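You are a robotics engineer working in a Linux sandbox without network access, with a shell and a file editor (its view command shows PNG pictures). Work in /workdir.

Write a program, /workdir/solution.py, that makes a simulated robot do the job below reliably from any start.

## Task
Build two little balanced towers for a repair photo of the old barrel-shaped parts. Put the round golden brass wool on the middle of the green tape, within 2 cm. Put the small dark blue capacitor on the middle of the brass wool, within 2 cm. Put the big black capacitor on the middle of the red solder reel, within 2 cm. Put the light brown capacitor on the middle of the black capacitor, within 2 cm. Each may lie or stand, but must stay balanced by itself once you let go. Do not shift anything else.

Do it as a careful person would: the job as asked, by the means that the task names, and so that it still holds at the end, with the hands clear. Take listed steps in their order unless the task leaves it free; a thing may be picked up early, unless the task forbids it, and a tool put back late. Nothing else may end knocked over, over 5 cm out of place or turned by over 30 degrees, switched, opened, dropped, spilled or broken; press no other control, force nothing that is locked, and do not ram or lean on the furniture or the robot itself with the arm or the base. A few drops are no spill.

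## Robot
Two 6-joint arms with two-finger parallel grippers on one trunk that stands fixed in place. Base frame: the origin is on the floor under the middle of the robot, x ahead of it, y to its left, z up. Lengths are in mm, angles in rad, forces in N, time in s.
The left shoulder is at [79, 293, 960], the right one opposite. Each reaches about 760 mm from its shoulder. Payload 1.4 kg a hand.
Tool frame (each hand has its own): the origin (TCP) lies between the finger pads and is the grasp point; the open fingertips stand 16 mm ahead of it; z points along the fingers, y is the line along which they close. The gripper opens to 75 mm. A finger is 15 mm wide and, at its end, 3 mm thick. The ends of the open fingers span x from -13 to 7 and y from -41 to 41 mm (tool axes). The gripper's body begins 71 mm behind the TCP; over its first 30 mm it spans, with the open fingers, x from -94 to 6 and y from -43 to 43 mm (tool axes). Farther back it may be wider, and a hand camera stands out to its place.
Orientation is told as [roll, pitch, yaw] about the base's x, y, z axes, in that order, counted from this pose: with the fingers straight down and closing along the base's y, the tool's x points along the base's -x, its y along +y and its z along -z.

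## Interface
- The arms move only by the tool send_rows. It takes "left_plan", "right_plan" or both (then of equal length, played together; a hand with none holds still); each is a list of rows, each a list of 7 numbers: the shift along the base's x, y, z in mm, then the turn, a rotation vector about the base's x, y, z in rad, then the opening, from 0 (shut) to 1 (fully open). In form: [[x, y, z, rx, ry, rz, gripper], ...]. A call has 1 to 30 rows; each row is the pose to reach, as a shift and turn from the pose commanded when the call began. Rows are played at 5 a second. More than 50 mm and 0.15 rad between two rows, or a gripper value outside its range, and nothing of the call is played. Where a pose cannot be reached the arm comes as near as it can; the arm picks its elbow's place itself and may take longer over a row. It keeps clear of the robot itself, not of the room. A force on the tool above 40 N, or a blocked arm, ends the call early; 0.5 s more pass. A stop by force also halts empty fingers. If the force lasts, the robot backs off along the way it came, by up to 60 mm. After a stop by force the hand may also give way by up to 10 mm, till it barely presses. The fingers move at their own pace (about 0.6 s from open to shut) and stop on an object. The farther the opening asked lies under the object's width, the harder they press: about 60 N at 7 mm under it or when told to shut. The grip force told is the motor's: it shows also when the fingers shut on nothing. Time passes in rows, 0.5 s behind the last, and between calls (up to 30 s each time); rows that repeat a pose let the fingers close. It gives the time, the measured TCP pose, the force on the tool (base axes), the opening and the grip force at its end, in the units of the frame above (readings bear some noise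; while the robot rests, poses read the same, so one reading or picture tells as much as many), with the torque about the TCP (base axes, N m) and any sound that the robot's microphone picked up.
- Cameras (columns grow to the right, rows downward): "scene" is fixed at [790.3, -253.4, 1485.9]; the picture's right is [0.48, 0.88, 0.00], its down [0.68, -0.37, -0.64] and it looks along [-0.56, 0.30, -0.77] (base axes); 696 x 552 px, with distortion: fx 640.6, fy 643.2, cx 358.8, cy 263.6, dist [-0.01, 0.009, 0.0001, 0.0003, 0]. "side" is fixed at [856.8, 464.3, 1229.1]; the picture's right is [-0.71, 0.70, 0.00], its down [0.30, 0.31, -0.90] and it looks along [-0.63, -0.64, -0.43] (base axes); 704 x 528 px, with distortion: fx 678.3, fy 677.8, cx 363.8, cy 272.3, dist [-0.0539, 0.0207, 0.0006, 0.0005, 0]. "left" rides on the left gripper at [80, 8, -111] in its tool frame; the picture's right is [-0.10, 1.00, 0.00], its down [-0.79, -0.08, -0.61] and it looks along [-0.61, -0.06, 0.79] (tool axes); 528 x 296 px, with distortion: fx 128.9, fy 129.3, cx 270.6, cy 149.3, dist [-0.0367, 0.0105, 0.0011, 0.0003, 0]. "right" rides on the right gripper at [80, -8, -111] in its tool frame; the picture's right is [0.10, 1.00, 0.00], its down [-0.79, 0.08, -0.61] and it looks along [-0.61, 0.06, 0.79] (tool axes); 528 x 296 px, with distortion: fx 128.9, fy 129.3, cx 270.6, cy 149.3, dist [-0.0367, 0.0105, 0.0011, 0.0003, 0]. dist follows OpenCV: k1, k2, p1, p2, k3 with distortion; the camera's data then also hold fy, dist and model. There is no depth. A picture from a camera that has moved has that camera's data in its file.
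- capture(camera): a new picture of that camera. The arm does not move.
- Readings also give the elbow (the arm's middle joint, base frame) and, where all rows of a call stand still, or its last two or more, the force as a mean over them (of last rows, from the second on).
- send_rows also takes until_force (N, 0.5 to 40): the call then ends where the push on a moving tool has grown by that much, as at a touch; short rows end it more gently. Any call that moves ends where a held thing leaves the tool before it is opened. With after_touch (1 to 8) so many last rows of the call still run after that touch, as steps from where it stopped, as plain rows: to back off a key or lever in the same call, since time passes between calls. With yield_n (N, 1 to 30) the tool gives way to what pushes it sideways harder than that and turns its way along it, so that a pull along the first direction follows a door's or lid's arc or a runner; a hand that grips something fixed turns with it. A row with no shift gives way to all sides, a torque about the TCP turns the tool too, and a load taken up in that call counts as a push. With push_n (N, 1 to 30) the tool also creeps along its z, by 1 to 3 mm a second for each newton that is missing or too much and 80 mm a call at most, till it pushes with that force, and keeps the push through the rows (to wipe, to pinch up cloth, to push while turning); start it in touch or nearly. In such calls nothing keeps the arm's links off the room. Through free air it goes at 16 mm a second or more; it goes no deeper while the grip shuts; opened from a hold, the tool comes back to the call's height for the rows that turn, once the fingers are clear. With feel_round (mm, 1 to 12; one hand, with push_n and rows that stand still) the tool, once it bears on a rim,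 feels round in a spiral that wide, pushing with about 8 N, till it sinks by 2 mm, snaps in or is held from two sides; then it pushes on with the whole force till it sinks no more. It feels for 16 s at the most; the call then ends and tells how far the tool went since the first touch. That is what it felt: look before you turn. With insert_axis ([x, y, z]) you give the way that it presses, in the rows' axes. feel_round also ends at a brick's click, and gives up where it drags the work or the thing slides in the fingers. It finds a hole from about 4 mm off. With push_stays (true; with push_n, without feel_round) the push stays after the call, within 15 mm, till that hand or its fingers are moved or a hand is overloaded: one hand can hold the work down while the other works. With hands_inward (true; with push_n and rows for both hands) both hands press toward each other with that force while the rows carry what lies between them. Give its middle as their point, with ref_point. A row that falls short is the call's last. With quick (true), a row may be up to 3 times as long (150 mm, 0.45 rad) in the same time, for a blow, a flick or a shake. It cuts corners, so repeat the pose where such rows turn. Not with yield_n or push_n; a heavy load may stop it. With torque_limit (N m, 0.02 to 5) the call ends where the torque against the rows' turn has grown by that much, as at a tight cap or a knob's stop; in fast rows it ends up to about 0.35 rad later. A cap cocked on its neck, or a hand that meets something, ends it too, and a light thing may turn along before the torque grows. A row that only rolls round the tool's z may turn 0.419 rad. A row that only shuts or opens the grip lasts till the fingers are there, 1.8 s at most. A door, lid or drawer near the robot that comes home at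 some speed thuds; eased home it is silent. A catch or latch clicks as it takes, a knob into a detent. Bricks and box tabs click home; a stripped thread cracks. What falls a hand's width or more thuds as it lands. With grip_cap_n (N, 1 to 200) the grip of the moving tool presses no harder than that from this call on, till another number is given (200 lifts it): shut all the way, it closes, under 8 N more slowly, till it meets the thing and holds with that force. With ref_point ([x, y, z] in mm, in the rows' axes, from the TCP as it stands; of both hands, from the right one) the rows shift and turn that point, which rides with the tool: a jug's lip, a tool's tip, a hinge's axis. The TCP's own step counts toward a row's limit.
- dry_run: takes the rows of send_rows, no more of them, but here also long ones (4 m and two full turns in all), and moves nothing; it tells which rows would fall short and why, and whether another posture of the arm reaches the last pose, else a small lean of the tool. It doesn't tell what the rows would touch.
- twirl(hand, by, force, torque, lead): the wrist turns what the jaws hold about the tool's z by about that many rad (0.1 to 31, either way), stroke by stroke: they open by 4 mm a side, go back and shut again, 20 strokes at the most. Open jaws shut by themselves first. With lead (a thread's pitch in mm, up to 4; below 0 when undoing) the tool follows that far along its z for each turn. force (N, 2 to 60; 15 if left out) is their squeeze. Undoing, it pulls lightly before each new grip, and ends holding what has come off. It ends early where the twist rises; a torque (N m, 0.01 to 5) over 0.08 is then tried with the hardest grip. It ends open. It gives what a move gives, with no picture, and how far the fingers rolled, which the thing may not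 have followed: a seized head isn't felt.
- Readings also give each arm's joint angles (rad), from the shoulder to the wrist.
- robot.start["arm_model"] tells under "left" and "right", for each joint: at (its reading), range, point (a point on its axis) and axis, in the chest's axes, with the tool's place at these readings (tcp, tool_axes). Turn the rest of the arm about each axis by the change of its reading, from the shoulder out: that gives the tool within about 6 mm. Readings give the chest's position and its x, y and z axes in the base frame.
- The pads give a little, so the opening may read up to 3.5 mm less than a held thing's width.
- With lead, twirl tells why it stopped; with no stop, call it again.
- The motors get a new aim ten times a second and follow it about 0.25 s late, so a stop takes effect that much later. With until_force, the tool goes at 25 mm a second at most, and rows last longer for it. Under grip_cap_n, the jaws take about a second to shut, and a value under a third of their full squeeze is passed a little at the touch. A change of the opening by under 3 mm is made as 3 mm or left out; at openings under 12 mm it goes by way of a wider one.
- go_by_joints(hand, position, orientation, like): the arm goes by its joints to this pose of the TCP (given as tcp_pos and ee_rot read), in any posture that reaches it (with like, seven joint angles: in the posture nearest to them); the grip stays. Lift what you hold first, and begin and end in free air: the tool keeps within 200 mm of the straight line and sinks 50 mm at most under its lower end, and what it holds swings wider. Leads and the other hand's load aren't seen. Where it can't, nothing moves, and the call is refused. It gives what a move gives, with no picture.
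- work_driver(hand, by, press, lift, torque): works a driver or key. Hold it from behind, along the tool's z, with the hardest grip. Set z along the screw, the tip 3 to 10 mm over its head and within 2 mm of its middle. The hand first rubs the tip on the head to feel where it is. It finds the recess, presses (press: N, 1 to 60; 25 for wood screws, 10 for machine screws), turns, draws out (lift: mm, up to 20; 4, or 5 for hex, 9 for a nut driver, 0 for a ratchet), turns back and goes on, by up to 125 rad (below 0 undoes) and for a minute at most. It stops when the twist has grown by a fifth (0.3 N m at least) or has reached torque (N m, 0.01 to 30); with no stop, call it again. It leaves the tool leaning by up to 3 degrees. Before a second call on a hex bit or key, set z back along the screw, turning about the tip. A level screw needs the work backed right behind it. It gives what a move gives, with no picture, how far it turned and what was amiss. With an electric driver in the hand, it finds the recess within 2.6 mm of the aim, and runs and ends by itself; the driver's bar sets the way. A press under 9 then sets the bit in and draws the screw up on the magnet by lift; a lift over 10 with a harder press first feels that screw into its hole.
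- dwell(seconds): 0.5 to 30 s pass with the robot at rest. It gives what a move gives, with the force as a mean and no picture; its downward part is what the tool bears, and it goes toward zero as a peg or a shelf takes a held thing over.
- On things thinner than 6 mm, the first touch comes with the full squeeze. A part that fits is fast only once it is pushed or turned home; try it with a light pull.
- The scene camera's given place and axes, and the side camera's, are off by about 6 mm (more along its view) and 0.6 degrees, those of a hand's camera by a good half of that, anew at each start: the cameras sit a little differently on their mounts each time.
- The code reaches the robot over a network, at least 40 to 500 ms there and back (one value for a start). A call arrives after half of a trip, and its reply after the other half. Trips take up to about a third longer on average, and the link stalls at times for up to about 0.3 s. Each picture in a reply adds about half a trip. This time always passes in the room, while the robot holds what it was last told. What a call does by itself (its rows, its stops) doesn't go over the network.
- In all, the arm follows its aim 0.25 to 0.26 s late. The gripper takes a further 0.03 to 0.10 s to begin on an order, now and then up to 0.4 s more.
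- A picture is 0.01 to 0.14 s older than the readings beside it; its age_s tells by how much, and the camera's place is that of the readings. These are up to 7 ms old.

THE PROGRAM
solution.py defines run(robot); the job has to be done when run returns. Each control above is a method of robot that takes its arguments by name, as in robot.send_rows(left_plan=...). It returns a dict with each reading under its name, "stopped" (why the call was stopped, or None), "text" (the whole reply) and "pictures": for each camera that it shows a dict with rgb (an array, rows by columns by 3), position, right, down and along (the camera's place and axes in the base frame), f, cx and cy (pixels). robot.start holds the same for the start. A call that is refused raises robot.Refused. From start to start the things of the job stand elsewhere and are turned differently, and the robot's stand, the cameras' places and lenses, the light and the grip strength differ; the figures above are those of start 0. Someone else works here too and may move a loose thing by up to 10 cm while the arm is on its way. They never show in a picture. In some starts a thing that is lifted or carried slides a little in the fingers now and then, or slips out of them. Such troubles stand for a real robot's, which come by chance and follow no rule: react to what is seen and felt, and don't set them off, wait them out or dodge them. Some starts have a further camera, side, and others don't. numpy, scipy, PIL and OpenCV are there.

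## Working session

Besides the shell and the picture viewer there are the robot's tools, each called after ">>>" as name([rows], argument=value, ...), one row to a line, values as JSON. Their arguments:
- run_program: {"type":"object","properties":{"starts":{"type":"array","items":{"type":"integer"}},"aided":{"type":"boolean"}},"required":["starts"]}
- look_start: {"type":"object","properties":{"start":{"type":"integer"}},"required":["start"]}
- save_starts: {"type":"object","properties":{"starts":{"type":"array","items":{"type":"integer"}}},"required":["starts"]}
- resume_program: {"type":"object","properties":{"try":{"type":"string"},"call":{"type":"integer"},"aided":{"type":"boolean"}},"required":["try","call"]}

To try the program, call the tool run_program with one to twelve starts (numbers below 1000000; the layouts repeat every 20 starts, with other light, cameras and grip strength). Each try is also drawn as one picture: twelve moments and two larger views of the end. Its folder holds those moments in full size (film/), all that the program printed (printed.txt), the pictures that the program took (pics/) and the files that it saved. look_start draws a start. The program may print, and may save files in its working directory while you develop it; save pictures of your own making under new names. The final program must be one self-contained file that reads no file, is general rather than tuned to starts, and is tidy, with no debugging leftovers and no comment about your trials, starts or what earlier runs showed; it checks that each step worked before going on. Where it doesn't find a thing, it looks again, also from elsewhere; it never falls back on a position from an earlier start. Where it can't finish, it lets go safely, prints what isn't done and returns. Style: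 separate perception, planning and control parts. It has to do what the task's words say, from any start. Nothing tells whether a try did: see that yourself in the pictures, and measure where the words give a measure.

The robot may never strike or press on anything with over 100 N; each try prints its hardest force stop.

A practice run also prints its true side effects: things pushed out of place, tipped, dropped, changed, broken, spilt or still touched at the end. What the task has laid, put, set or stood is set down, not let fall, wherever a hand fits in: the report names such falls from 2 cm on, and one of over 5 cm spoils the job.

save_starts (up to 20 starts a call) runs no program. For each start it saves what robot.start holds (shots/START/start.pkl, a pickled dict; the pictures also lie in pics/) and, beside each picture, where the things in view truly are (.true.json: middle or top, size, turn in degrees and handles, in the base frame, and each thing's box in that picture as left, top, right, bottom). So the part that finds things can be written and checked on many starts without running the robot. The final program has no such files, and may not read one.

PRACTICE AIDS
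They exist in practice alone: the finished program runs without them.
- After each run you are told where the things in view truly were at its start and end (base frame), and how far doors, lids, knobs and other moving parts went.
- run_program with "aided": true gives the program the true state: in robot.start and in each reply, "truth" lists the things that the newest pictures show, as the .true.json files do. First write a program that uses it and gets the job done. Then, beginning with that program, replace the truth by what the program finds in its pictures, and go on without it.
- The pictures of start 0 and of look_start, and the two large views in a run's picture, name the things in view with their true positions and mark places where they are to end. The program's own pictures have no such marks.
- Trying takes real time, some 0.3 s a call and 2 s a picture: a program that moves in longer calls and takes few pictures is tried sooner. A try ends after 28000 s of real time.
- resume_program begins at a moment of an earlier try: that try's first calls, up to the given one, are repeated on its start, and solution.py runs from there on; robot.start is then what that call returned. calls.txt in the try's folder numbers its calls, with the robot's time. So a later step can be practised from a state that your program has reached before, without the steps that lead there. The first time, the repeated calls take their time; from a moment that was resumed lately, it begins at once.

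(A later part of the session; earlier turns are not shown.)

```bash
cd /workdir; grep -vE "asked|^#[0-9]+ [lr] " runs/033_start215/verb.txt | awk '/#16 /{p=1} /#24 /{p=0} p' | grep -vE "^      (tape|wool|reel|brown|black) |quality blue (tape|wool|reel)" | cut -c1-150 | head -70;  grep capture runs/033_start215/verb.txt | tr '\n' ' '; ls runs/033_start215/pics/*.png | wc -l; ls runs/033_start215/pics/ | head -30 | tr '\n' ' '
```

```text
#16 capture right
      blue  sc 0.00 sur  1.1 nz  6.6 [-0.7 -0.7 -5. ] [ 5.2  3.2 10.1] sd [ 0.9  1.  15.2]
      blue  sc 0.00 sur  0.2 nz  6.4 [ 0.  -0.   1.1] [ 3.7  5.3 -0.7] sd [ 0.9  0.9 13.7]
      blue  sc 0.68 sur  0.6 nz  6.2 [-4.8 -0.3 -1.1] [0.4 0.4 0.2] sd [0.4 0.4 6. ]
      blue  sc 0.00 sur  4.3 nz  6.6 [-5.   0.6 17.6] [ 4.8  7.8 13.5] sd [ 0.7  0.6 10.1]
      blue  sc 0.70 sur  0.7 nz  6.2 [-4.7 -0.2 -1.8] [ 0.5  0.3 -4.6] sd [0.4 0.4 6. ]
      blue  sc 0.16 sur  0.8 nz  6.8 [-4.7  0.   2.6] [0.6 1.2 5.2] sd [0.5 0.4 6.2]
      blue  sc 0.70 sur  0.7 nz  6.1 [-4.6 -0.3 -2.6] [ 0.7  0.9 -4.8] sd [0.4 0.4 6.2]
      blue  sc 0.71 sur  1.1 nz  6.2 [-4.6 -0.2  0.1] [ 0.6  0.  -6.8] sd [0.4 0.4 6.1]
      blue  sc 0.71 sur  0.7 nz  6.2 [-4.9  0.1  1.7] [ 1.6 -1.8 -0.3] sd [0.4 0.4 6.3]
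      blue  sc 0.01 sur  0.5 nz  5.5 [2.8 0.7 2.1] [ 5.7 -2.3 -1. ] sd [ 0.8  0.9 11.6]
      blue  sc 0.01 sur  1.3 nz  6.3 [-3.2  0.6 15.4] [ 4.  -5.6 -5. ] sd [ 0.8  0.8 14.4]
      blue  sc 0.64 sur  1.2 nz  6.5 [-4.6  0.2 10.9] [-3.2 -3.4 -6.1] sd [ 0.8  0.7 13.1]
      blue  sc 0.15 sur  1.1 nz  6.4 [-4.1 -0.   7.3] [8.9 2.8 0.8] sd [ 0.7  0.7 12.6]
      blue  sc 0.68 sur  2.6 nz  6.6 [-5.1  0.6 20.7] [-7.9  2.5  8. ] sd [ 0.8  0.7 13.5]
      blue  sc 0.68 sur  4.0 nz  6.6 [-5.8  0.8 25. ] [ 8.9  4.9 -3. ] sd [ 0.7  0.7 12.1]
      blue  sc 0.68 sur  3.1 nz  6.7 [-5.   0.7 20.6] [-4.1  6.9  9.5] sd [ 0.7  0.6 11.4]
      blue  sc 0.68 sur  2.9 nz  6.6 [-5.7  0.8 22.9] [2.4 6.5 2.2] sd [ 0.8  0.7 11.9]
#18 capture right
      blue  sc 0.40 sur  1.0 nz  5.4 [ 0.6  0.5 -3.1] [ 0.5  1.8 -4.5] sd [0.2 0.3 2.1]
   seen ['black', 'blue', 'brown', 'reel', 'tape', 'wool'] err [ 2.  -6.7 -6.5 -4.2  3.4  3.2] 
#20 capture right
      blue  sc 0.29 sur  0.8 nz  6.2 [-0.4  0.2 -0. ] [ 0.   0.7 -4.1] sd [0.2 0.3 3.2]
      blue  sc 0.31 sur  0.0 nz  6.2 [-0.5  0.1  0.8] [-0.   0.5 -0.3] sd [0.2 0.3 3.2]
      blue  sc 0.24 sur  0.4 nz  6.1 [-0.4  0.3 -1.7] [-2.  -1.   4.5] sd [0.2 0.3 3.9]
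      blue  sc 0.30 sur  0.0 nz  6.3 [-0.5  0.1  1.3] [-0.1  0.8 -1.1] sd [0.2 0.3 3.1]
      blue  sc 0.04 sur  1.6 nz  7.7 [ 5.5  2.6 12.1] [ 5.   2.6 -2.7] sd [ 1.   0.8 11.5]
      blue  sc 0.30 sur  0.0 nz  6.3 [-0.5  0.  -0.6] [ 0.4  1.  -0.1] sd [0.2 0.3 3.1]
      blue  sc 0.08 sur  0.2 nz  6.1 [-0.6  0.2  1.3] [ 1.1 -1.4 -2.4] sd [0.2 0.3 3.9]
      blue  sc 0.29 sur  0.4 nz  6.3 [-0.5  0.3  0.3] [ 0.1 -1.1 -7.2] sd [0.2 0.3 3.2]
      blue  sc 0.31 sur  0.1 nz  6.1 [-0.7  0.2  3.2] [-0.9  0.6  0.8] sd [0.2 0.3 3.4]
      blue  sc -0.00 sur  6.8 nz  6.6 [ -0.1  -6.8 -11.5] [  4.1 -23.8  -7.4] sd [0.5 0.7 8.2]
      blue  sc 0.23 sur  4.4 nz  7.8 [-1.9 -2.8 -4.6] [18.9 -8.   9.9] sd [0.6 0.8 8.9]
      blue  sc 0.21 sur  7.5 nz  7.9 [-4.9 -8.1 -1.9] [13.2 -0.6 -5.1] sd [0.8 1.  7.8]
      blue  sc 0.06 sur  0.3 nz  6.2 [-0.6  0.9  5.3] [-0.4  0.5  2.9] sd [0.2 0.3 3.3]
      blue  sc 0.17 sur  8.6 nz  6.5 [ 4.7 -9.3 -3. ] [-15.8  -2.6  -4.2] sd [0.7 0.7 7.5]
      blue  sc 0.08 sur  6.1 nz  6.6 [  0.5  -7.2 -12.1] [14.8 17.5 -0.1] sd [0.6 0.6 8.2]
      blue  sc 0.11 sur  9.1 nz  5.8 [ 4.6 -9.6 -2.6] [-9.3 11.1  7.5] sd [0.6 0.6 8.1]
      blue  sc 0.07 sur  0.8 nz  6.0 [-0.7  0.7  8. ] [ 0.8  0.  -2.4] sd [0.2 0.3 3.7]
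      quality blue None -0.00 [-0.0, -0.49, 0.12, -1.01, 0.0, 1.39]
      quality blue None -0.00 [-0.0, -0.0, 0.04, -1.09, 0.0, 1.03]
      quality blue None -0.00 [-0.0, 0.79, 0.08, -1.09, 0.0, 0.76]
      quality blue None -0.00 [-0.0, 0.23, 0.04, -1.17, 0.0, 1.16]
      quality blue None -0.00 [-0.0, 0.26, 0.12, -1.09, 0.0, 1.08]
      quality blue None -0.00 [-0.0, 0.06, 0.12, -1.09, 0.0, 0.95]
      quality blue None -0.00 [-0.0, 0.53, 0.18, -1.01, 0.0, 1.15]
      quality blue None 0.00 [0.0, 0.37, 0.04, -1.04, 0.0, 1.06]
      quality blue None -0.00 [-0.0, 0.21, 0.04, -1.17, 0.0, 0.86]
      quality blue None 0.00 [0.0, 0.94, 0.2, -0.96, 0.0, 1.47]
      quality blue None -0.00 [-0.0, 0.42, 0.2, -0.96, 0.0, 1.56]
      quality blue None -0.00 [-0.0, 0.4, 0.15, -1.03, 0.0, 1.08]
      quality blue None 0.01 [0.7, 1.13, 0.15, -1.42, 2.48, 7.06]
      quality blue None -0.00 [-0.0, 0.5, 0.12, -1.04, 0.0, 0.89]
      quality blue None 0.09 [0.69, 1.18, 0.17, -1.25, 0.0, 1.43]
      quality blue None 0.09 [0.68, 1.14, 0.09, -1.11, 0.0, 1.25]
   search blue [(0.14, '[548.  -54.9 838.9]', 'wool', ''), (0.13, '[549.1 -56.  838.9]', 'wool', ''), (0.1, '[547.5 -54.  838.9]', 'wool', ''), (0.03,
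   recover blue right False
   seen ['black', 'brown', 'reel', 'tape', 'wool'] err [ 1.7 -6.9 -6.3 -4.1  3.4  3.4] 
Setback: the dark blue capacitor does not show where it was.
#1 capture left #3 capture right #10 capture scene #12 capture right #14 capture scene #16 capture right #18 capture right #20 capture right #24 capture scene #26 capture right #28 capture right #30 capture right #34 capture scene #36 capture right #38 capture right #40 capture right #44 capture scene #46 capture left #48 capture left #50 capture left #54 capture scene #56 capture right #58 capture right #60 capture right #70 capture right #74 capture right #77 capture right #79 capture right #90 capture right #93 capture right #95 capture scene #98 capture left #101 capture left #103 capture left #111 capture left #114 capture left #116 capture left #118 capture left #123 capture left #126 capture left #129 capture scene #132 capture left #134 capture left #141 capture left #150 capture left #153 capture left #155 capture left #157 capture left #164 capture left #167 capture left #170 capture scene 56
091_scene.json 091_scene.png 093_scene.json 093_scene.png 094_side.json 094_side.png 095_left.json 095_left.png 096_right.json 096_right.png 097_left.json 097_left.png 100_right.json 100_right.png 108_scene.json 108_scene.png 111_right.json 111_right.png 113_scene.json 113_scene.png 116_right.json 116_right.png 118_right.json 118_right.png 120_right.json 120_right.png 125_scene.json 125_scene.png 127_right.json 127_right.png 
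```

```bash
cd /workdir && ls && wc -l src/* && cat build.py
```

```text
at
build.py
cache
cand_scene_0.pkl
cand_scene_30.pkl
crop.py
dev.py
e1.py
e2.py
e3.py
e4.py
ed.py
exp5.py
explib.py
f1.pkl
f2.pkl
hooks.py
o1.txt
o2.txt
old
pics
rp.py
runs
sheet.py
shots
solution.py
src
start0
starts.txt
summ.sh
t_anchor.py
t_app.py
t_at.py
t_blue.py
t_blue2.py
t_blue3.py
t_cache.py
t_cam.py
t_cv.py
t_depth.py
t_depth2.py
t_drift.py
t_fall.py
t_false.py
t_find.py
t_fs.py
t_fs2.py
t_fx.py
t_glare.py
t_hold.py
t_hq.py
t_j.py
t_j2.py
t_lag.py
t_lag3.py
t_low.py
t_low2.py
t_map.py
t_open.py
t_rec.py
t_rel.py
t_rel2.sh
t_show.py
t_slide.py
t_smoke.py
t_split.py
t_tmp.py
t_v.py
t_wool.py
t_wtop.py
v
x_drop.py
x_fixed.py
x_flop.py
x_low.py
x_resume.py
x_slip.py
x_touch.py
  253 src/a_head.py
  322 src/b_see.py
  167 src/c_find.py
  284 src/d_world.py
  234 src/e_plan.py
  402 src/f_act.py
 1662 total
import sys,glob,re
text=''
for f in sorted(glob.glob('src/?_*.py')):
    s=re.sub(r'^from \w_\w+ import \*\n','',open(f).read(),flags=re.M)
    text+=('\n\n' if text else '')+s.rstrip('\n')+'\n'
if 'final' in sys.argv:
    text='\n'.join(l for l in text.split('\n') if 'TRACE' not in l and 'DEBUG' not in l)
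else:
    text+=open('hooks.py').read()
    for extra in sys.argv[1:]: text+=open(extra).read()
open('solution.py','w').write(text); compile(text,'solution.py','exec'); print(len(text.split('\n')),'lines')
```

```bash
cd /workdir && cat src/a_head.py src/b_see.py
```

```text
"""Build two towers: tape, brass wool, blue capacitor; reel, black capacitor, brown capacitor.

Lengths are in mm and angles in rad. The parts are: geometry, perception, planning, control.
"""
from collections import namedtuple
from itertools import product

import cv2
import numpy as np
from scipy.linalg import block_diag
from scipy.ndimage import map_coordinates
from scipy.optimize import minimize
from scipy.spatial.transform import Rotation as Rot

# ======================================================================================
# Geometry: poses, the things of the job and the gripper
# ======================================================================================

UP = np.array([0.0, 0.0, 1.0])
FINGERS_DOWN = np.diag([-1.0, 1.0, -1.0])
HANDS = ("left", "right")
STEPS = (("wool", "tape"), ("blue", "wool"), ("black", "reel"), ("brown", "black"))


def wrap(angle, period=2 * np.pi):
    return (angle + period / 2) % period - period / 2


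def turn(axis, angle):
    return Rot.from_rotvec(np.multiply.outer(angle, axis)).as_matrix()


def spin(rotvec):
    return Rot.from_rotvec(rotvec).as_matrix()


def rotvec(matrix):
    return Rot.from_matrix(matrix).as_rotvec()


def lying(yaw, roll=0.0):
    """Axes of a capacitor on its side: z along the barrel, the stripe on top at roll 0."""
    return Rot.from_euler("ZXY", [yaw, roll, np.pi / 2]).as_matrix()


def standing(twist):
    """Axes of a capacitor on end, with its leads up."""
    return turn(UP, twist) @ np.diag([1.0, -1.0, -1.0])


def yaw_of(pose):
    return np.arctan2(pose.R[1, 2], pose.R[0, 2])


def roll_of(pose):
    return np.arctan2(pose.R[2, 1], -pose.R[2, 0])


def tool_axes(heading, lean, bank=0.0):
    """Tool axes with the fingers leaning toward the heading; at bank 0 the closing line is level."""
    angles = np.stack(np.broadcast_arrays(heading, bank, np.negative(lean)), -1)
    return Rot.from_euler("ZXY", angles).as_matrix() @ FINGERS_DOWN


def tool_angles(axes):
    heading, bank, pitch = Rot.from_matrix(axes @ FINGERS_DOWN).as_euler("ZXY")
    return np.array([heading, -pitch, bank])


class Pose(namedtuple("Pose", "p R")):
    """A place and three axes (the columns of R). A change of pose is a shift and a rotation vector."""

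    def __matmul__(self, other):
        return Pose(self.p + self.R @ other.p, self.R @ other.R)

    def inverse(self):
        return Pose(-self.p @ self.R, self.R.T)

    def apply(self, points):
        return self.p + np.asarray(points) @ self.R.T

    def shifted(self, shift):
        return Pose(self.p + shift, self.R)

    def backed(self, distance):
        return Pose(self.p - distance * self.R[..., 2], self.R)

    def nudged(self, change):
        return Pose(self.p + change[:3], spin(change[3:]) @ self.R)

    def minus(self, other):
        return np.concatenate([self.p - other.p, rotvec(self.R @ other.R.T)])


# A thing is a few cylinders along its own z. The colours serve only to find it.
Part = namedtuple("Part", "radius low high wall top ring_colour hole ring stripe offset",
                  defaults=(None, None, 0.0, 0.0, 0.0, 0.0))
Kind = namedtuple("Kind", "title parts below above radius length roughness grain", defaults=(0.0,))
Body = namedtuple("Body", "name pose")
MAT, WHITE, SHADE = (68, 66, 72), (235, 235, 235), (60, 45, 38)


def capacitor(title, radius, length, stripe, lead_gap, colour, dome=()):
    end = length / 2
    body = Part(radius, -end, end, colour, colour, (95, 95, 100), ring=0.78 * radius, stripe=stripe)
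    leads = [Part(0.55, -end - 3.5, 0.0, (170, 170, 170), offset=s * lead_gap / 2) for s in (-1, 1)]
    return Kind(title, (body, *leads, *dome), radius, radius, radius, length, 1.7)


KINDS = {
    "tape": Kind("green tape", (
        Part(31.1, -9.5, 9.5, (50, 135, 60), (125, 210, 130), (240, 230, 205), 16.8, 20.2),), 9.5, 9.5, 31.0, 0.0, 1.0),
    "reel": Kind("red reel", (
        Part(28.0, -14.0, -11.5, (185, 45, 50)),
        Part(24.0, -14.0, 11.0, (165, 140, 140), hole=8.0),
        Part(28.0, 11.0, 13.5, (200, 50, 55), (240, 95, 100), hole=8.0)), 14.0, 14.0, 28.0, 0.0, 1.0),
    "wool": Kind("brass wool", (
        Part(21.0, -12.0, 4.0, (90, 65, 35), (125, 95, 55)),
        Part(18.0, 0.0, 12.0, (150, 115, 60))), 12.0, 17.0, 23.0, 0.0, 4.0, 2.0),
    "brown": capacitor("light brown capacitor", 9.0, 28.0, 2.5, 7.5, (220, 190, 140),
                       [Part(6.0, 0.0, 16.5, (150, 140, 140))]),
    "black": capacitor("big black capacitor", 11.0, 33.6, 3.0, 9.5, (62, 62, 62)),
    "blue": capacitor("dark blue capacitor", 8.0, 24.6, 2.4, 7.0, (55, 58, 92)),
}
FACET = np.pi / 4


def on_end(body):
    return KINDS[body.name].length > 0 and abs(body.pose.R[2, 2]) > 0.7


def on_side(body):
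    return KINDS[body.name].length > 0 and not on_end(body)


def must_be_laid_over(body):
    """A capacitor on end has its leads up, so it can bear nothing."""
    return on_end(body) and any(lower == body.name for _, lower in STEPS)


def coincide(body, other):
    return body.name == other.name and np.linalg.norm(body.pose.p - other.pose.p) < 15


def foot(name, axes):
    """Height of a thing's centre over its lowest point."""
    kind, upright = KINDS[name], min(abs(axes[2, 2]), 1.0)
    if not kind.length:
        return kind.below
    return kind.radius * np.sqrt(1 - upright ** 2) + upright * max(part.high for part in kind.parts)


def settled(body):
    """The nearest axes in which a thing can rest: a capacitor lies on one of eight flats, or stands."""
    if on_side(body):
        return lying(yaw_of(body.pose), FACET * np.round(roll_of(body.pose) / FACET))
    return standing(np.arctan2(body.pose.R[1, 0], body.pose.R[0, 0])) if on_end(body) else np.eye(3)


def resting(name, x, y, level, axes):
    return Body(name, Pose(np.array([x, y, level + foot(name, axes)]), axes))


# The left gripper in its tool frame, fully open; the right one is its mirror image.
OPEN_WIDTH = 75.0
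LEFT_MOUNT = Pose(np.array([80.35, 7.9, -110.9]), Rot.from_euler("xyz", [-37.75, 0, 95.6], True).as_matrix())
# Its straight edges: the finger they ride on (0: the body), then both ends.
GRIPPER_EDGES = np.array([
    (-1, 5.2, -41.8, 10.0, 5.0, -45.0, -5.7), (-1, 4.8, -46.4, -9.7, 5.1, -62.6, -50.8),
    (-1, 5.5, -37.6, 4.7, 10.8, -37.4, -54.6), (-1, -8.1, -37.2, 13.8, -47.5, -37.5, -42.2),
    (-1, 6.2, -61.1, -60.5, 6.3, -43.1, -60.5), (-1, -0.1, -45.2, -57.9, -20.7, -45.4, -58.1),
    (-1, -1.3, -66.8, -58.1, -51.1, -67.5, -58.0), (1, 1.1, 36.6, 13.5, -34.5, 37.5, -31.8),
    (1, 7.4, 37.6, 0.1, 15.8, 37.4, -61.0), (1, 4.9, 46.5, -10.0, 4.8, 60.8, -44.3),
    (1, 6.0, 61.0, -48.5, 5.8, 61.5, -61.8), (1, 5.7, 28.2, -63.0, 6.8, 58.6, -61.5),
    (1, 5.9, 34.0, -67.6, 6.1, 60.6, -68.1), (1, -6.8, 69.1, -63.8, -45.8, 69.4, -63.8),
    (0, 3.8, -23.4, -78.8, 3.9, 23.4, -78.9), (0, 2.0, -18.4, -83.5, 2.0, -9.4, -83.5),
    (0, 2.1, 17.0, -83.5, 2.1, 26.3, -83.8), (0, 2.0, -17.9, -88.3, 2.0, -8.9, -88.4),
    (0, 2.0, -1.0, -88.4, 2.1, 9.4, -88.4), (0, 2.1, 17.0, -88.3, 2.0, 25.4, -88.4),
    (0, -35.9, -26.6, -86.5, -36.0, -26.1, -98.7), (0, -36.0, 27.6, -87.7, -36.1, 27.0, -99.3),
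    (0, -10.1, -33.4, -87.1, -51.5, -33.9, -86.9), (0, -9.3, 35.8, -86.8, -55.6, 34.8, -87.2),
])
# Balls that cover the shut hand: the finger they ride on, centre and radius.
HULL = np.array([(side, x, side * y, z, radius) for side in (-1, 1) for x, y, z, radius in (
    (-2, 0, 11, 5), (-7, 0, -3, 9), (-12, 2, -24, 14), (-20, 6, -50, 22), (-22, 12, -72, 26))] + [
    (0, -25, 0, -100, 45), (0, -72, -25, -80, 24), (0, -72, 25, -80, 24), (0, -60, 0, -170, 50),
    (0, 0, 0, -170, 45), (0, 45, 0, -112, 16), (0, 88, 0, -116, 22)], float)


def hull(tool, width):
    """Centres of the hand's balls, for one tool pose or many."""
    centres = HULL[:, 1:4] + np.outer(HULL[:, 0], [0, width / 2, 0])
    return tool.p[..., None, :] + centres @ np.swapaxes(tool.R, -1, -2)


class Kinematics:
    """Closed-form inverse kinematics of one arm, from the robot's own arm model."""

    JOINTS = [0, 1, 3, 4, 5, 6]

    def __init__(self, model, chest):
        self.at, self.limits, self.axes = (np.array(model[key], float)[self.JOINTS] for key in ("at", "range", "axis"))
        self.axes /= np.linalg.norm(self.axes, axis=1, keepdims=True)
        self.points = np.array(model["point"])[self.JOINTS] + chest
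        self.base = self.points[0]
        self.tool = Rot.from_matrix(np.array(model["tool_axes"]).T).as_matrix()
        side, swing, roll = self.axes[1], self.axes[4], self.axes[5]
        wrist = self.points[5] + roll * ((self.points[4] - self.points[5]) @ roll)
        self.wrist_in_tool = (wrist - model["tcp"] - chest) @ self.tool
        ahead = np.cross(side, UP)
        self.pan = np.arctan2(ahead[1], ahead[0])
        chain = np.vstack([self.points[1:4], wrist]) - self.base
        chain = chain @ ahead + 1j * chain[:, 2]
        self.shoulder, self.links = chain[0], np.diff(chain)
        self.wrist_frame = np.column_stack([side, swing, np.cross(side, swing)])
        self.roll_sign = np.sign(roll @ self.wrist_frame[:, 2])
        self.swing_offset = np.arcsin(self.roll_sign * roll @ side)

    def azimuth(self, point):
        return np.arctan2(point[..., 1] - self.base[1], point[..., 0] - self.base[0])

    def solve(self, tool):
        """Joint angles for one tool pose or many, and the reach left over (below 0: too far)."""
        wrist = tool.p + tool.R @ self.wrist_in_tool
        pan = wrap(self.azimuth(wrist) - self.pan)
        rest = turn(UP, -pan) @ tool.R @ self.tool.T @ turn(self.axes[4], self.swing_offset)
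        rest = self.wrist_frame.T @ rest @ self.wrist_frame
        pitch = np.arctan2(-rest[..., 1, 2], rest[..., 2, 2])
        swing = np.arcsin(np.clip(rest[..., 0, 2], -1, 1)) - self.swing_offset
        roll = np.arctan2(-rest[..., 0, 1], rest[..., 0, 0]) * self.roll_sign
        x, y, z = np.moveaxis(wrist - self.base, -1, 0)
        span = np.hypot(x, y) + 1j * z - self.links[2] * np.exp(-1j * pitch) - self.shoulder
        upper, fore, distance = abs(self.links[0]), abs(self.links[1]), abs(span)
        lift = np.arccos(np.clip((upper ** 2 + distance ** 2 - fore ** 2) / (2 * upper * distance), -1, 1))
        bend = np.arccos(np.clip((distance ** 2 - upper ** 2 - fore ** 2) / (2 * upper * fore), -1, 1))
        first = np.angle(self.links[0]) - np.angle(span) - lift
        second = bend - np.angle(self.links[0] / self.links[1])
        angles = self.at + np.stack([pan * self.axes[0, 2], first, second, pitch - first - second, swing, roll], -1)
        angles[..., 5] = wrap(angles[..., 5])
        return angles, upper + fore - distance

    def slopes(self, tool):
        """How far each joint (rows) turns for a small shift or turn of the tool."""
        steps = np.repeat([0.1, 0.001], 3)
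        moved = np.array([self.solve(tool.nudged(step))[0] for step in np.diag(steps)])
        return wrap(moved - self.solve(tool)[0]).T / steps

    def skeleton(self, tool):
        """Shoulder, elbow, the forearm's end and the wrist."""
        angles, points = self.solve(tool)[0] - self.at, self.points[1:4].copy()
        for joint in (2, 1, 0):
            pivot = self.points[joint]
            points[joint:] = pivot + (points[joint:] - pivot) @ turn(self.axes[joint], angles[joint]).T
        return np.vstack([points, tool.apply(self.wrist_in_tool)])
from a_head import *
# ======================================================================================
# Perception: pictures, and matching the things' shapes to them
# ======================================================================================

SECTORS = 8
INNER, STRIPE, BOTTOM, RING, TOP, LABELS = range(SECTORS, SECTORS + 6)
SUBPIXELS = np.array([[i + 0.5, 3 * i % 7 + 0.5] for i in range(7)]) / 7 - 0.5
TINTED, DIM = {"blue"}, 0.75
Fit = namedtuple("Fit", "pose amounts covariance score noise")


class View:
    """A picture, its lens, the camera's pose (axes: right, down, along) and what hides parts of it."""

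    def __init__(self, camera, picture):
        self.camera = camera
        self.rgb = np.asarray(picture["rgb"], np.float32)
        axes = np.column_stack([picture[key] for key in ("right", "down", "along")])
        self.pose = Pose(np.array(picture["position"], float), Rot.from_matrix(axes).as_matrix())
        self.f = picture["f"]
        self.lens = np.array([[self.f, 0, picture["cx"]], [0, picture.get("fy", self.f), picture["cy"]], [0, 0, 1]])
        self.dist = np.array(picture.get("dist", np.zeros(5)), float)
        self.size = np.array(self.rgb.shape[1::-1])
        self.hidden = np.zeros(self.rgb.shape[:2], np.uint8)

    def project(self, points, pose=None):
        pose = pose or self.pose
        local = (np.reshape(points, (-1, 3)) - pose.p) @ pose.R
        flat = np.clip(local[:, :2] / np.maximum(local[:, 2:], 1.0), -3, 3)
        flat = np.column_stack([flat, np.ones(len(flat))])
        return cv2.projectPoints(flat, np.zeros(3), np.zeros(3), self.lens, self.dist)[0][:, 0]

    def rays(self, pixels):
        flat = cv2.undistortPoints(np.reshape(pixels, (-1, 1, 2)).astype(np.float32), self.lens, self.dist)[:, 0]
        return np.column_stack([flat, np.ones(len(flat))]) @ self.pose.R.T

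    def on_level(self, pixels, height):
        rays = self.rays(pixels)
        return self.pose.p + rays * (height - self.pose.p[2]) / np.minimum(rays[:, 2:], -1e-3)

    def pixel_size(self, point):
        return max((point - self.pose.p) @ self.pose.R[:, 2], 1.0) / self.f

    def box(self, body):
        angles = np.arange(12) * np.pi / 6
        circle = np.column_stack([np.cos(angles), np.sin(angles), np.zeros(12)])
        rims = [part.radius * circle + end * UP for part in KINDS[body.name].parts for end in (part.low, part.high)]
        pixels = self.project(body.pose.apply(np.vstack(rims)))
        return pixels.min(0), pixels.max(0)

    def shows(self, body):
        low, high = self.box(body)
        return (self.pixel_size(body.pose.p) * self.f > 45 and np.max(high - low) < 150
                and np.all(low > -0.2 * (high - low)) and np.all(high < self.size + 0.2 * (high - low)))

    def hide_gripper(self, tool, width):
        """Mark what a hand camera's own gripper hides."""
        pad = [(7, -1, 19), (-9, -1, 18), (-64, -1, -32), (-30, 0, -62), (15, 0, -62)]
        back = [(7, 0, 19), (7, 5, 19), (7, 10, -8), (7, 26, -46), (7, 28, -62), (7, 28, -70), (-50, 34, -66),
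                (-20, 4, -62), (13, 0, -62)]
        faces = [(np.array(face) + [0, width / 2, 0]) * [1, side, 1] for face in (pad, back) for side in (-1, 1)]
        faces.append([(7, -44, -61), (7, 44, -61), (7, 44, -88), (-20, 34, -170), (-20, -34, -170), (7, -44, -88)])
        for face in faces:
            cv2.fillPoly(self.hidden, [np.round(self.project(tool.apply(face)) * 4).astype(np.int32)], 1, shift=2)

    def arm_mask(self, kinematics, tool, width):
        """What an arm that does not carry this camera hides."""
        joints, mask = kinematics.skeleton(tool), np.zeros_like(self.hidden)
        links = np.linspace(joints[:-1], joints[1:], 10).reshape(-1, 3)
        for centre, radius in zip([*hull(tool, width), *links], [*HULL[:, 4] + 10] + [48] * len(links)):
            if (centre - self.pose.p) @ self.pose.R[:, 2] > radius:
                pixel = np.round(self.project(centre)[0]).astype(int)
                cv2.circle(mask, pixel.tolist(), int(radius / self.pixel_size(centre)), 1, -1)
        return mask


def cast(body, eye, rays):
    """Depth and surface label where each ray meets a body. Wall labels run on smoothly round it."""
    origin = ((eye - body.pose.p) @ body.pose.R).astype(np.float32)
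    direction = body.pose.R.T.astype(np.float32) @ rays
    depth = np.full(rays.shape[1], np.inf, np.float32)
    label = np.zeros_like(depth)
    level = np.maximum(direction[0] ** 2 + direction[1] ** 2, 1e-9)
    for index, part in enumerate(KINDS[body.name].parts):
        ox, oy = origin[0], origin[1] - part.offset
        middle = -(ox * direction[0] + oy * direction[1]) / level
        miss = (ox * ox + oy * oy) / level - middle * middle
        hit = np.flatnonzero(miss * level < part.radius ** 2)
        (dx, dy, dz), middle, miss, scale = direction[:, hit], middle[hit], miss[hit], level[hit]
        half = np.sqrt(np.maximum(part.radius ** 2 / scale - miss, 0))
        ends = (np.array([[part.low], [part.high]], np.float32) - origin[2]) / np.where(dz == 0, 1e-9, dz)
        t = np.maximum(ends.min(0), middle - half)
        on_end = t > middle - half
        radius = np.hypot(ox + t * dx, oy + t * dy)
        inside = on_end & (radius < part.hole)
        t = np.where(inside, middle + np.sqrt(np.maximum(part.hole ** 2 / scale - miss, 0)), t)
        x, y = ox + t * dx, oy + t * dy
        surface = np.minimum(np.arctan2(y, -x) * (SECTORS / 2 / np.pi) % SECTORS, SECTORS - 1e-3)
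        surface[(x < 0) & (np.abs(y) < part.stripe)] = STRIPE
        surface = np.where(on_end, np.where(dz > 0, BOTTOM, np.where(radius < part.ring, RING, TOP)), surface)
        surface[inside] = INNER
        front = (t > 0) & (t < np.minimum(ends.max(0), middle + half)) & (t < depth[hit])
        depth[hit[front]], label[hit[front]] = t[front], surface[front] + index * LABELS
    return depth, label


def glare(view, body):
    """From 0 to 1: how much the end of a standing capacitor mirrors the light, which comes from above."""
    toward = view.pose.p - body.pose.p
    return on_end(body) * (toward[2] / np.linalg.norm(toward)) ** 16


def palette(view, body):
    """A colour for each surface label."""
    (side, bottom), shine = (0.7, 1.2) if on_end(body) else (1.0, 0.6), 200 * glare(view, body)
    return np.array([colour for part in KINDS[body.name].parts for colour in [
        *[np.multiply(side, part.wall)] * SECTORS, SHADE, WHITE, np.multiply(bottom, part.wall) + shine,
        part.ring_colour or part.wall, part.top or part.wall]], np.float32).clip(0, 255)


class Patch:
    """The pixels round one body, in which it can be drawn among its neighbours."""

    def __init__(self, view, body, others, margin=5):
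        low, high = view.box(body)
        self.view, self.name = view, body.name
        self.low = np.clip(np.floor(low - margin), 0, view.size - 2).astype(int)
        self.high = np.clip(np.ceil(high + margin + 1), self.low + 2, view.size).astype(int)
        window = np.s_[self.low[1]:self.high[1], self.low[0]:self.high[0]]
        self.shape = tuple(self.high - self.low)[::-1]
        self.pixels = np.mgrid[window].reshape(2, -1)[::-1].T
        self.image, self.open = view.rgb[window].reshape(-1, 3), view.hidden[window].ravel() == 0
        self.rays = view.rays(self.pixels[:, None] + SUBPIXELS).T.astype(np.float32, order="C")
        self.depth = np.full(self.rays.shape[1], np.inf, np.float32)
        self.label = np.zeros_like(self.depth)
        self.colours = palette(view, body)
        self.own = len(self.colours)
        for other in others:
            low, high = view.box(other)
            if other.name != body.name and np.all(low < self.high) and np.all(high > self.low):
                depth, label = cast(other, view.pose.p, self.rays)
                self.label = np.where(depth < self.depth, label + len(self.colours), self.label)
                self.depth = np.minimum(depth, self.depth)
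                self.colours = np.vstack([self.colours, palette(view, other)])

    def coverage(self, pose):
        """Share of each pixel (rows) that each surface (columns) takes, with the body at this pose or absent."""
        depth, label = self.depth, self.label
        if pose is not None:
            depth, label = cast(Body(self.name, pose), self.view.pose.p, self.rays)
            depth, label = np.minimum(depth, self.depth), np.where(depth < self.depth, label, self.label)
        hit = np.flatnonzero(np.isfinite(depth))
        first = label[hit].astype(int)
        share = label[hit] - first
        second = np.where(first % LABELS == SECTORS - 1, first + 1 - SECTORS, first + (share > 0))
        row, cells = hit // len(SUBPIXELS) * len(self.colours), len(self.pixels) * len(self.colours)
        total = np.bincount(row + first, 1 - share, cells) + np.bincount(row + second, share, cells)
        return total.reshape(len(self.pixels), -1).astype(np.float32) / len(SUBPIXELS)

    def soften(self, layers, blur):
        layers = np.ascontiguousarray(layers, np.float32).reshape(*self.shape, -1)
        return cv2.GaussianBlur(layers, (0, 0), blur).reshape(len(self.pixels), -1)

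    def widen(self, shares, margin):
        disc = cv2.getStructuringElement(cv2.MORPH_ELLIPSE, (2 * margin + 1,) * 2)
        return cv2.dilate((shares.sum(1) > 0.2).astype(np.uint8).reshape(self.shape), disc).ravel() > 0

    def template(self, pose):
        """The pixels to expect, and the mix of colours in which to compare them with a picture.

        With its stripe out of sight, a tinted barrel differs from the mat by little but its tint.
        """
        coverage = self.coverage(pose)
        plain = self.name in TINTED and coverage[:, STRIPE].sum() < 0.04 * coverage[:, :self.own].sum()
        mix = np.float32(np.eye(3) - plain * DIM / 3)
        return self.soften(MAT + coverage @ (self.colours - np.float32(MAT)), 0.8) @ mix, mix

    def score(self, pose, region):
        """How well the body accounts for what its neighbours leave unexplained in a region."""
        blur = max(KINDS[self.name].grain / self.view.pixel_size(pose.p), 0.1)
        without = self.soften(self.coverage(None), np.hypot(0.8, blur))
        without = np.column_stack([without, np.ones(len(without))])[region]
        template, mix = self.template(pose)
        both = self.soften(np.hstack([template, self.image @ mix]), blur)[region]
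        both = both - without @ np.linalg.solve(without.T @ without + 0.01 * np.eye(without.shape[1]), without.T @ both)
        shared, power = (both[:, :3] * both[:, 3:]).sum(), (both[:, :3] ** 2).sum() + 1
        return likeness(shared / np.sqrt(power * (both[:, 3:] ** 2).sum() + 1), shared / power)


def likeness(correlation, gain):
    """A correlation, marked down where the contrast is far from the expected one."""
    return correlation * np.clip(np.minimum(gain / 0.35, 2.2 / np.maximum(gain, 1e-3)), 0, 1)


def share_in_sight(view, body, others):
    """How much of a body neither its neighbours nor the robot should hide."""
    if not view.shows(body):
        return 0.0
    patch = Patch(view, body, others, margin=0)
    whole = np.isfinite(cast(body, view.pose.p, patch.rays)[0]).sum() / len(SUBPIXELS)
    return patch.coverage(body.pose)[patch.open, :patch.own].sum() / (whole + 1)


def match(view, body, reach, others):
    """Likeness of the picture to the body for each shift of up to reach pixels."""
    patch = Patch(view, body, others, margin=3)
    (x0, y0), (x1, y1) = patch.low, patch.high + 2 * reach
    template, mix = patch.template(body.pose)
    image = cv2.copyMakeBorder(view.rgb, *[reach] * 4, cv2.BORDER_CONSTANT, value=MAT)[y0:y1, x0:x1] @ mix
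    template = (template - template.mean(0)).reshape(*patch.shape, 3)
    gain = cv2.matchTemplate(image, template, cv2.TM_CCOEFF) / ((template ** 2).sum() + 1)
    return likeness(cv2.matchTemplate(image, template, cv2.TM_CCOEFF_NORMED), gain)


def fit(view, body, moves, prior, others, start=None):
    """Refine a body's pose along the given moves (rows), all its surface colours and the blur being free.

    prior is the covariance of the moves' amounts. The amounts and covariance given back are what
    the picture alone tells.
    """
    def posed(values):
        return body.pose.nudged(values @ moves)

    def design(values, softness):
        cover = patch.soften(patch.coverage(posed(values))[:, used], softness)
        return np.hstack([cover, (1 - cover.sum(1, keepdims=True)) * ramp])

    amounts, blur = np.zeros(len(moves)) if start is None else start, 0.7
    sight_line = (body.pose.p - view.pose.p) / np.linalg.norm(body.pose.p - view.pose.p)
    sweep = np.linalg.norm(np.cross(moves[:, :3], sight_line), axis=1) + 0.1 * np.linalg.norm(moves[:, :3], axis=1)
    steps = 0.5 / (sweep / view.pixel_size(body.pose.p) + 14 * np.linalg.norm(moves[:, 3:], axis=1))
    stiffness = block_diag(np.linalg.inv(prior / np.outer(steps, steps)), 0.15)
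    for count in range(9):
        if count in (0, 2):
            patch = Patch(view, Body(body.name, posed(amounts)), others)
            coverage = patch.coverage(posed(amounts))
            region, used, trust = patch.widen(coverage[:, :patch.own], 3) & patch.open, coverage.sum(0) > 0.3, 1.0
            ramp = (patch.pixels - patch.pixels.mean(0)) / np.ptp(patch.pixels, axis=0)
            ramp = np.column_stack([np.ones(len(ramp)), ramp, ramp ** 2, ramp.prod(1)])
            if region.sum() < 25 or not used.any():
                return None
        weight = (region * trust)[:, None]
        basis = design(amounts, blur)
        solve = np.linalg.solve(basis.T @ (basis * weight) + 0.02 * np.eye(basis.shape[1]), (basis * weight).T)
        target = patch.image - np.average(patch.image, 0, weight[:, 0])
        colours = solve @ target
        residual = target - basis @ colours
        noise = residual.T @ (residual * weight) / weight.sum()
        whiten = np.linalg.cholesky(np.linalg.inv(noise + (0.1 * np.trace(noise) + 4) * np.eye(3)))
        slopes = [(design(amounts + step, blur) - design(amounts - step, blur)) / 2 for step in np.diag(steps)]
        slopes = [slope @ colours for slope in slopes + [design(amounts, blur + 0.1) - basis]]
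        slopes = np.array([((slope - basis @ (solve @ slope)) @ whiten * np.sqrt(weight / 4)).ravel()
                           for slope in slopes])
        information, state = slopes @ slopes.T, np.append(amounts / steps, 10 * (blur - 0.7))
        pull = slopes @ (residual @ whiten * np.sqrt(weight / 4)).ravel()
        change = np.linalg.solve(information + stiffness + 0.02 * np.eye(len(state)), pull - stiffness @ state)
        change /= max(1.0, np.abs(change[:-1]).max() / 3)
        amounts, blur = amounts + change[:-1] * steps, np.clip(blur + 0.1 * change[-1], 0.4, 1.6)
        trust = 1 / (1 + ((residual @ whiten) ** 2).sum(1) / 9)
        if count > 1 and np.abs(change[:-1]).max() < 0.15:
            break
    covariance = np.linalg.inv(information + np.diag([1e-3] * len(moves) + [0.15]))
    alone = (state + change + covariance @ stiffness @ (state + change))[:-1] * steps
    return Fit(posed(amounts), alone, covariance[:-1, :-1] * np.outer(steps, steps),
               patch.score(posed(amounts), region), np.sqrt(np.mean(residual[region] ** 2)))


def compare(view, bodies, others):
    """What each of several poses of one body leaves unexplained in the same pixels."""
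    patch = Patch(view, bodies[0], others, margin=int(14 / view.pixel_size(bodies[0].pose.p)) + 3)
    coverages = [patch.coverage(body.pose) for body in bodies]
    region = patch.widen(sum(coverages)[:, :patch.own], 2) & patch.open
    misfits = []
    for coverage in coverages:
        cover = patch.soften(coverage, 0.8)
        ground = (1 - cover.sum(1, keepdims=True)) * (patch.pixels - patch.pixels.mean(0)) / 20
        basis = np.column_stack([cover, ground, np.ones(len(cover))])[region]
        colours = np.linalg.solve(basis.T @ basis + 0.2 * np.eye(basis.shape[1]), basis.T @ patch.image[region])
        misfits.append(np.sum((patch.image[region] - basis @ colours) ** 2))
    return np.array(misfits)


def gripper_mirror(hand):
    return np.diag([1.0, 1.0 if hand == "left" else -1.0, 1.0])


def nominal_mount(hand):
    mirror = gripper_mirror(hand)
    return Pose(mirror @ LEFT_MOUNT.p, mirror @ LEFT_MOUNT.R @ np.diag([mirror[1, 1], 1, 1]))


def fit_mount(hand, shots):
    """Where the hand camera truly sits, from the gripper's edges in some (view, opening) pairs."""
    mirror, nominal = gripper_mirror(hand), nominal_mount(hand)
    along = np.linspace(0, 1, 12)[:, None]
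    prepared = []
    for view, width in shots:
        grey = cv2.GaussianBlur(np.log(view.rgb.mean(2) + 15), (0, 0), 0.7)
        points = GRIPPER_EDGES[:, None, 1:4] * (1 - along) + GRIPPER_EDGES[:, None, 4:] * along
        points[..., 1] += GRIPPER_EDGES[:, :1] * (width - OPEN_WIDTH) / 2
        gradients = [cv2.Sobel(grey, cv2.CV_32F, *order) / 8 for order in ((1, 0), (0, 1))]
        prepared.append((view, points @ mirror, gradients))

    def cost(change):
        mount, total = nominal.nudged(change), 0.0
        for view, points, gradients in prepared:
            pixels = view.project(points, mount).reshape(len(points), -1, 2)
            run = pixels[:, -1] - pixels[:, 0]
            length = np.linalg.norm(run, axis=1, keepdims=True)
            gx, gy = (map_coordinates(g, [pixels[..., 1], pixels[..., 0]], order=1) for g in gradients)
            contrast = np.abs(np.clip((gx * run[:, 1:] - gy * run[:, :1]) / length, -0.15, 0.15).mean(1))
            total += np.sqrt((contrast + 0.003) * length[:, 0]).sum()
        return 0.05 * ((change / ([2.5] * 3 + [0.004] * 3)) ** 2).sum() - total

    shifts = product(range(-9, 10), range(-9, 10), range(-6, 7, 3))
    grid = [np.append(nominal.R @ shift, np.zeros(3)) for shift in shifts]
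    simplex = np.vstack([np.zeros(6), np.diag([1.0] * 3 + [0.004] * 3)])
    fits = [minimize(cost, guess, method="Nelder-Mead",
                     options={"initial_simplex": guess + simplex, "xatol": 0.03, "fatol": 0.002})
            for guess in sorted(grid, key=cost)[:3]]
    return nominal.nudged(min(fits, key=lambda result: result.fun).x)
```

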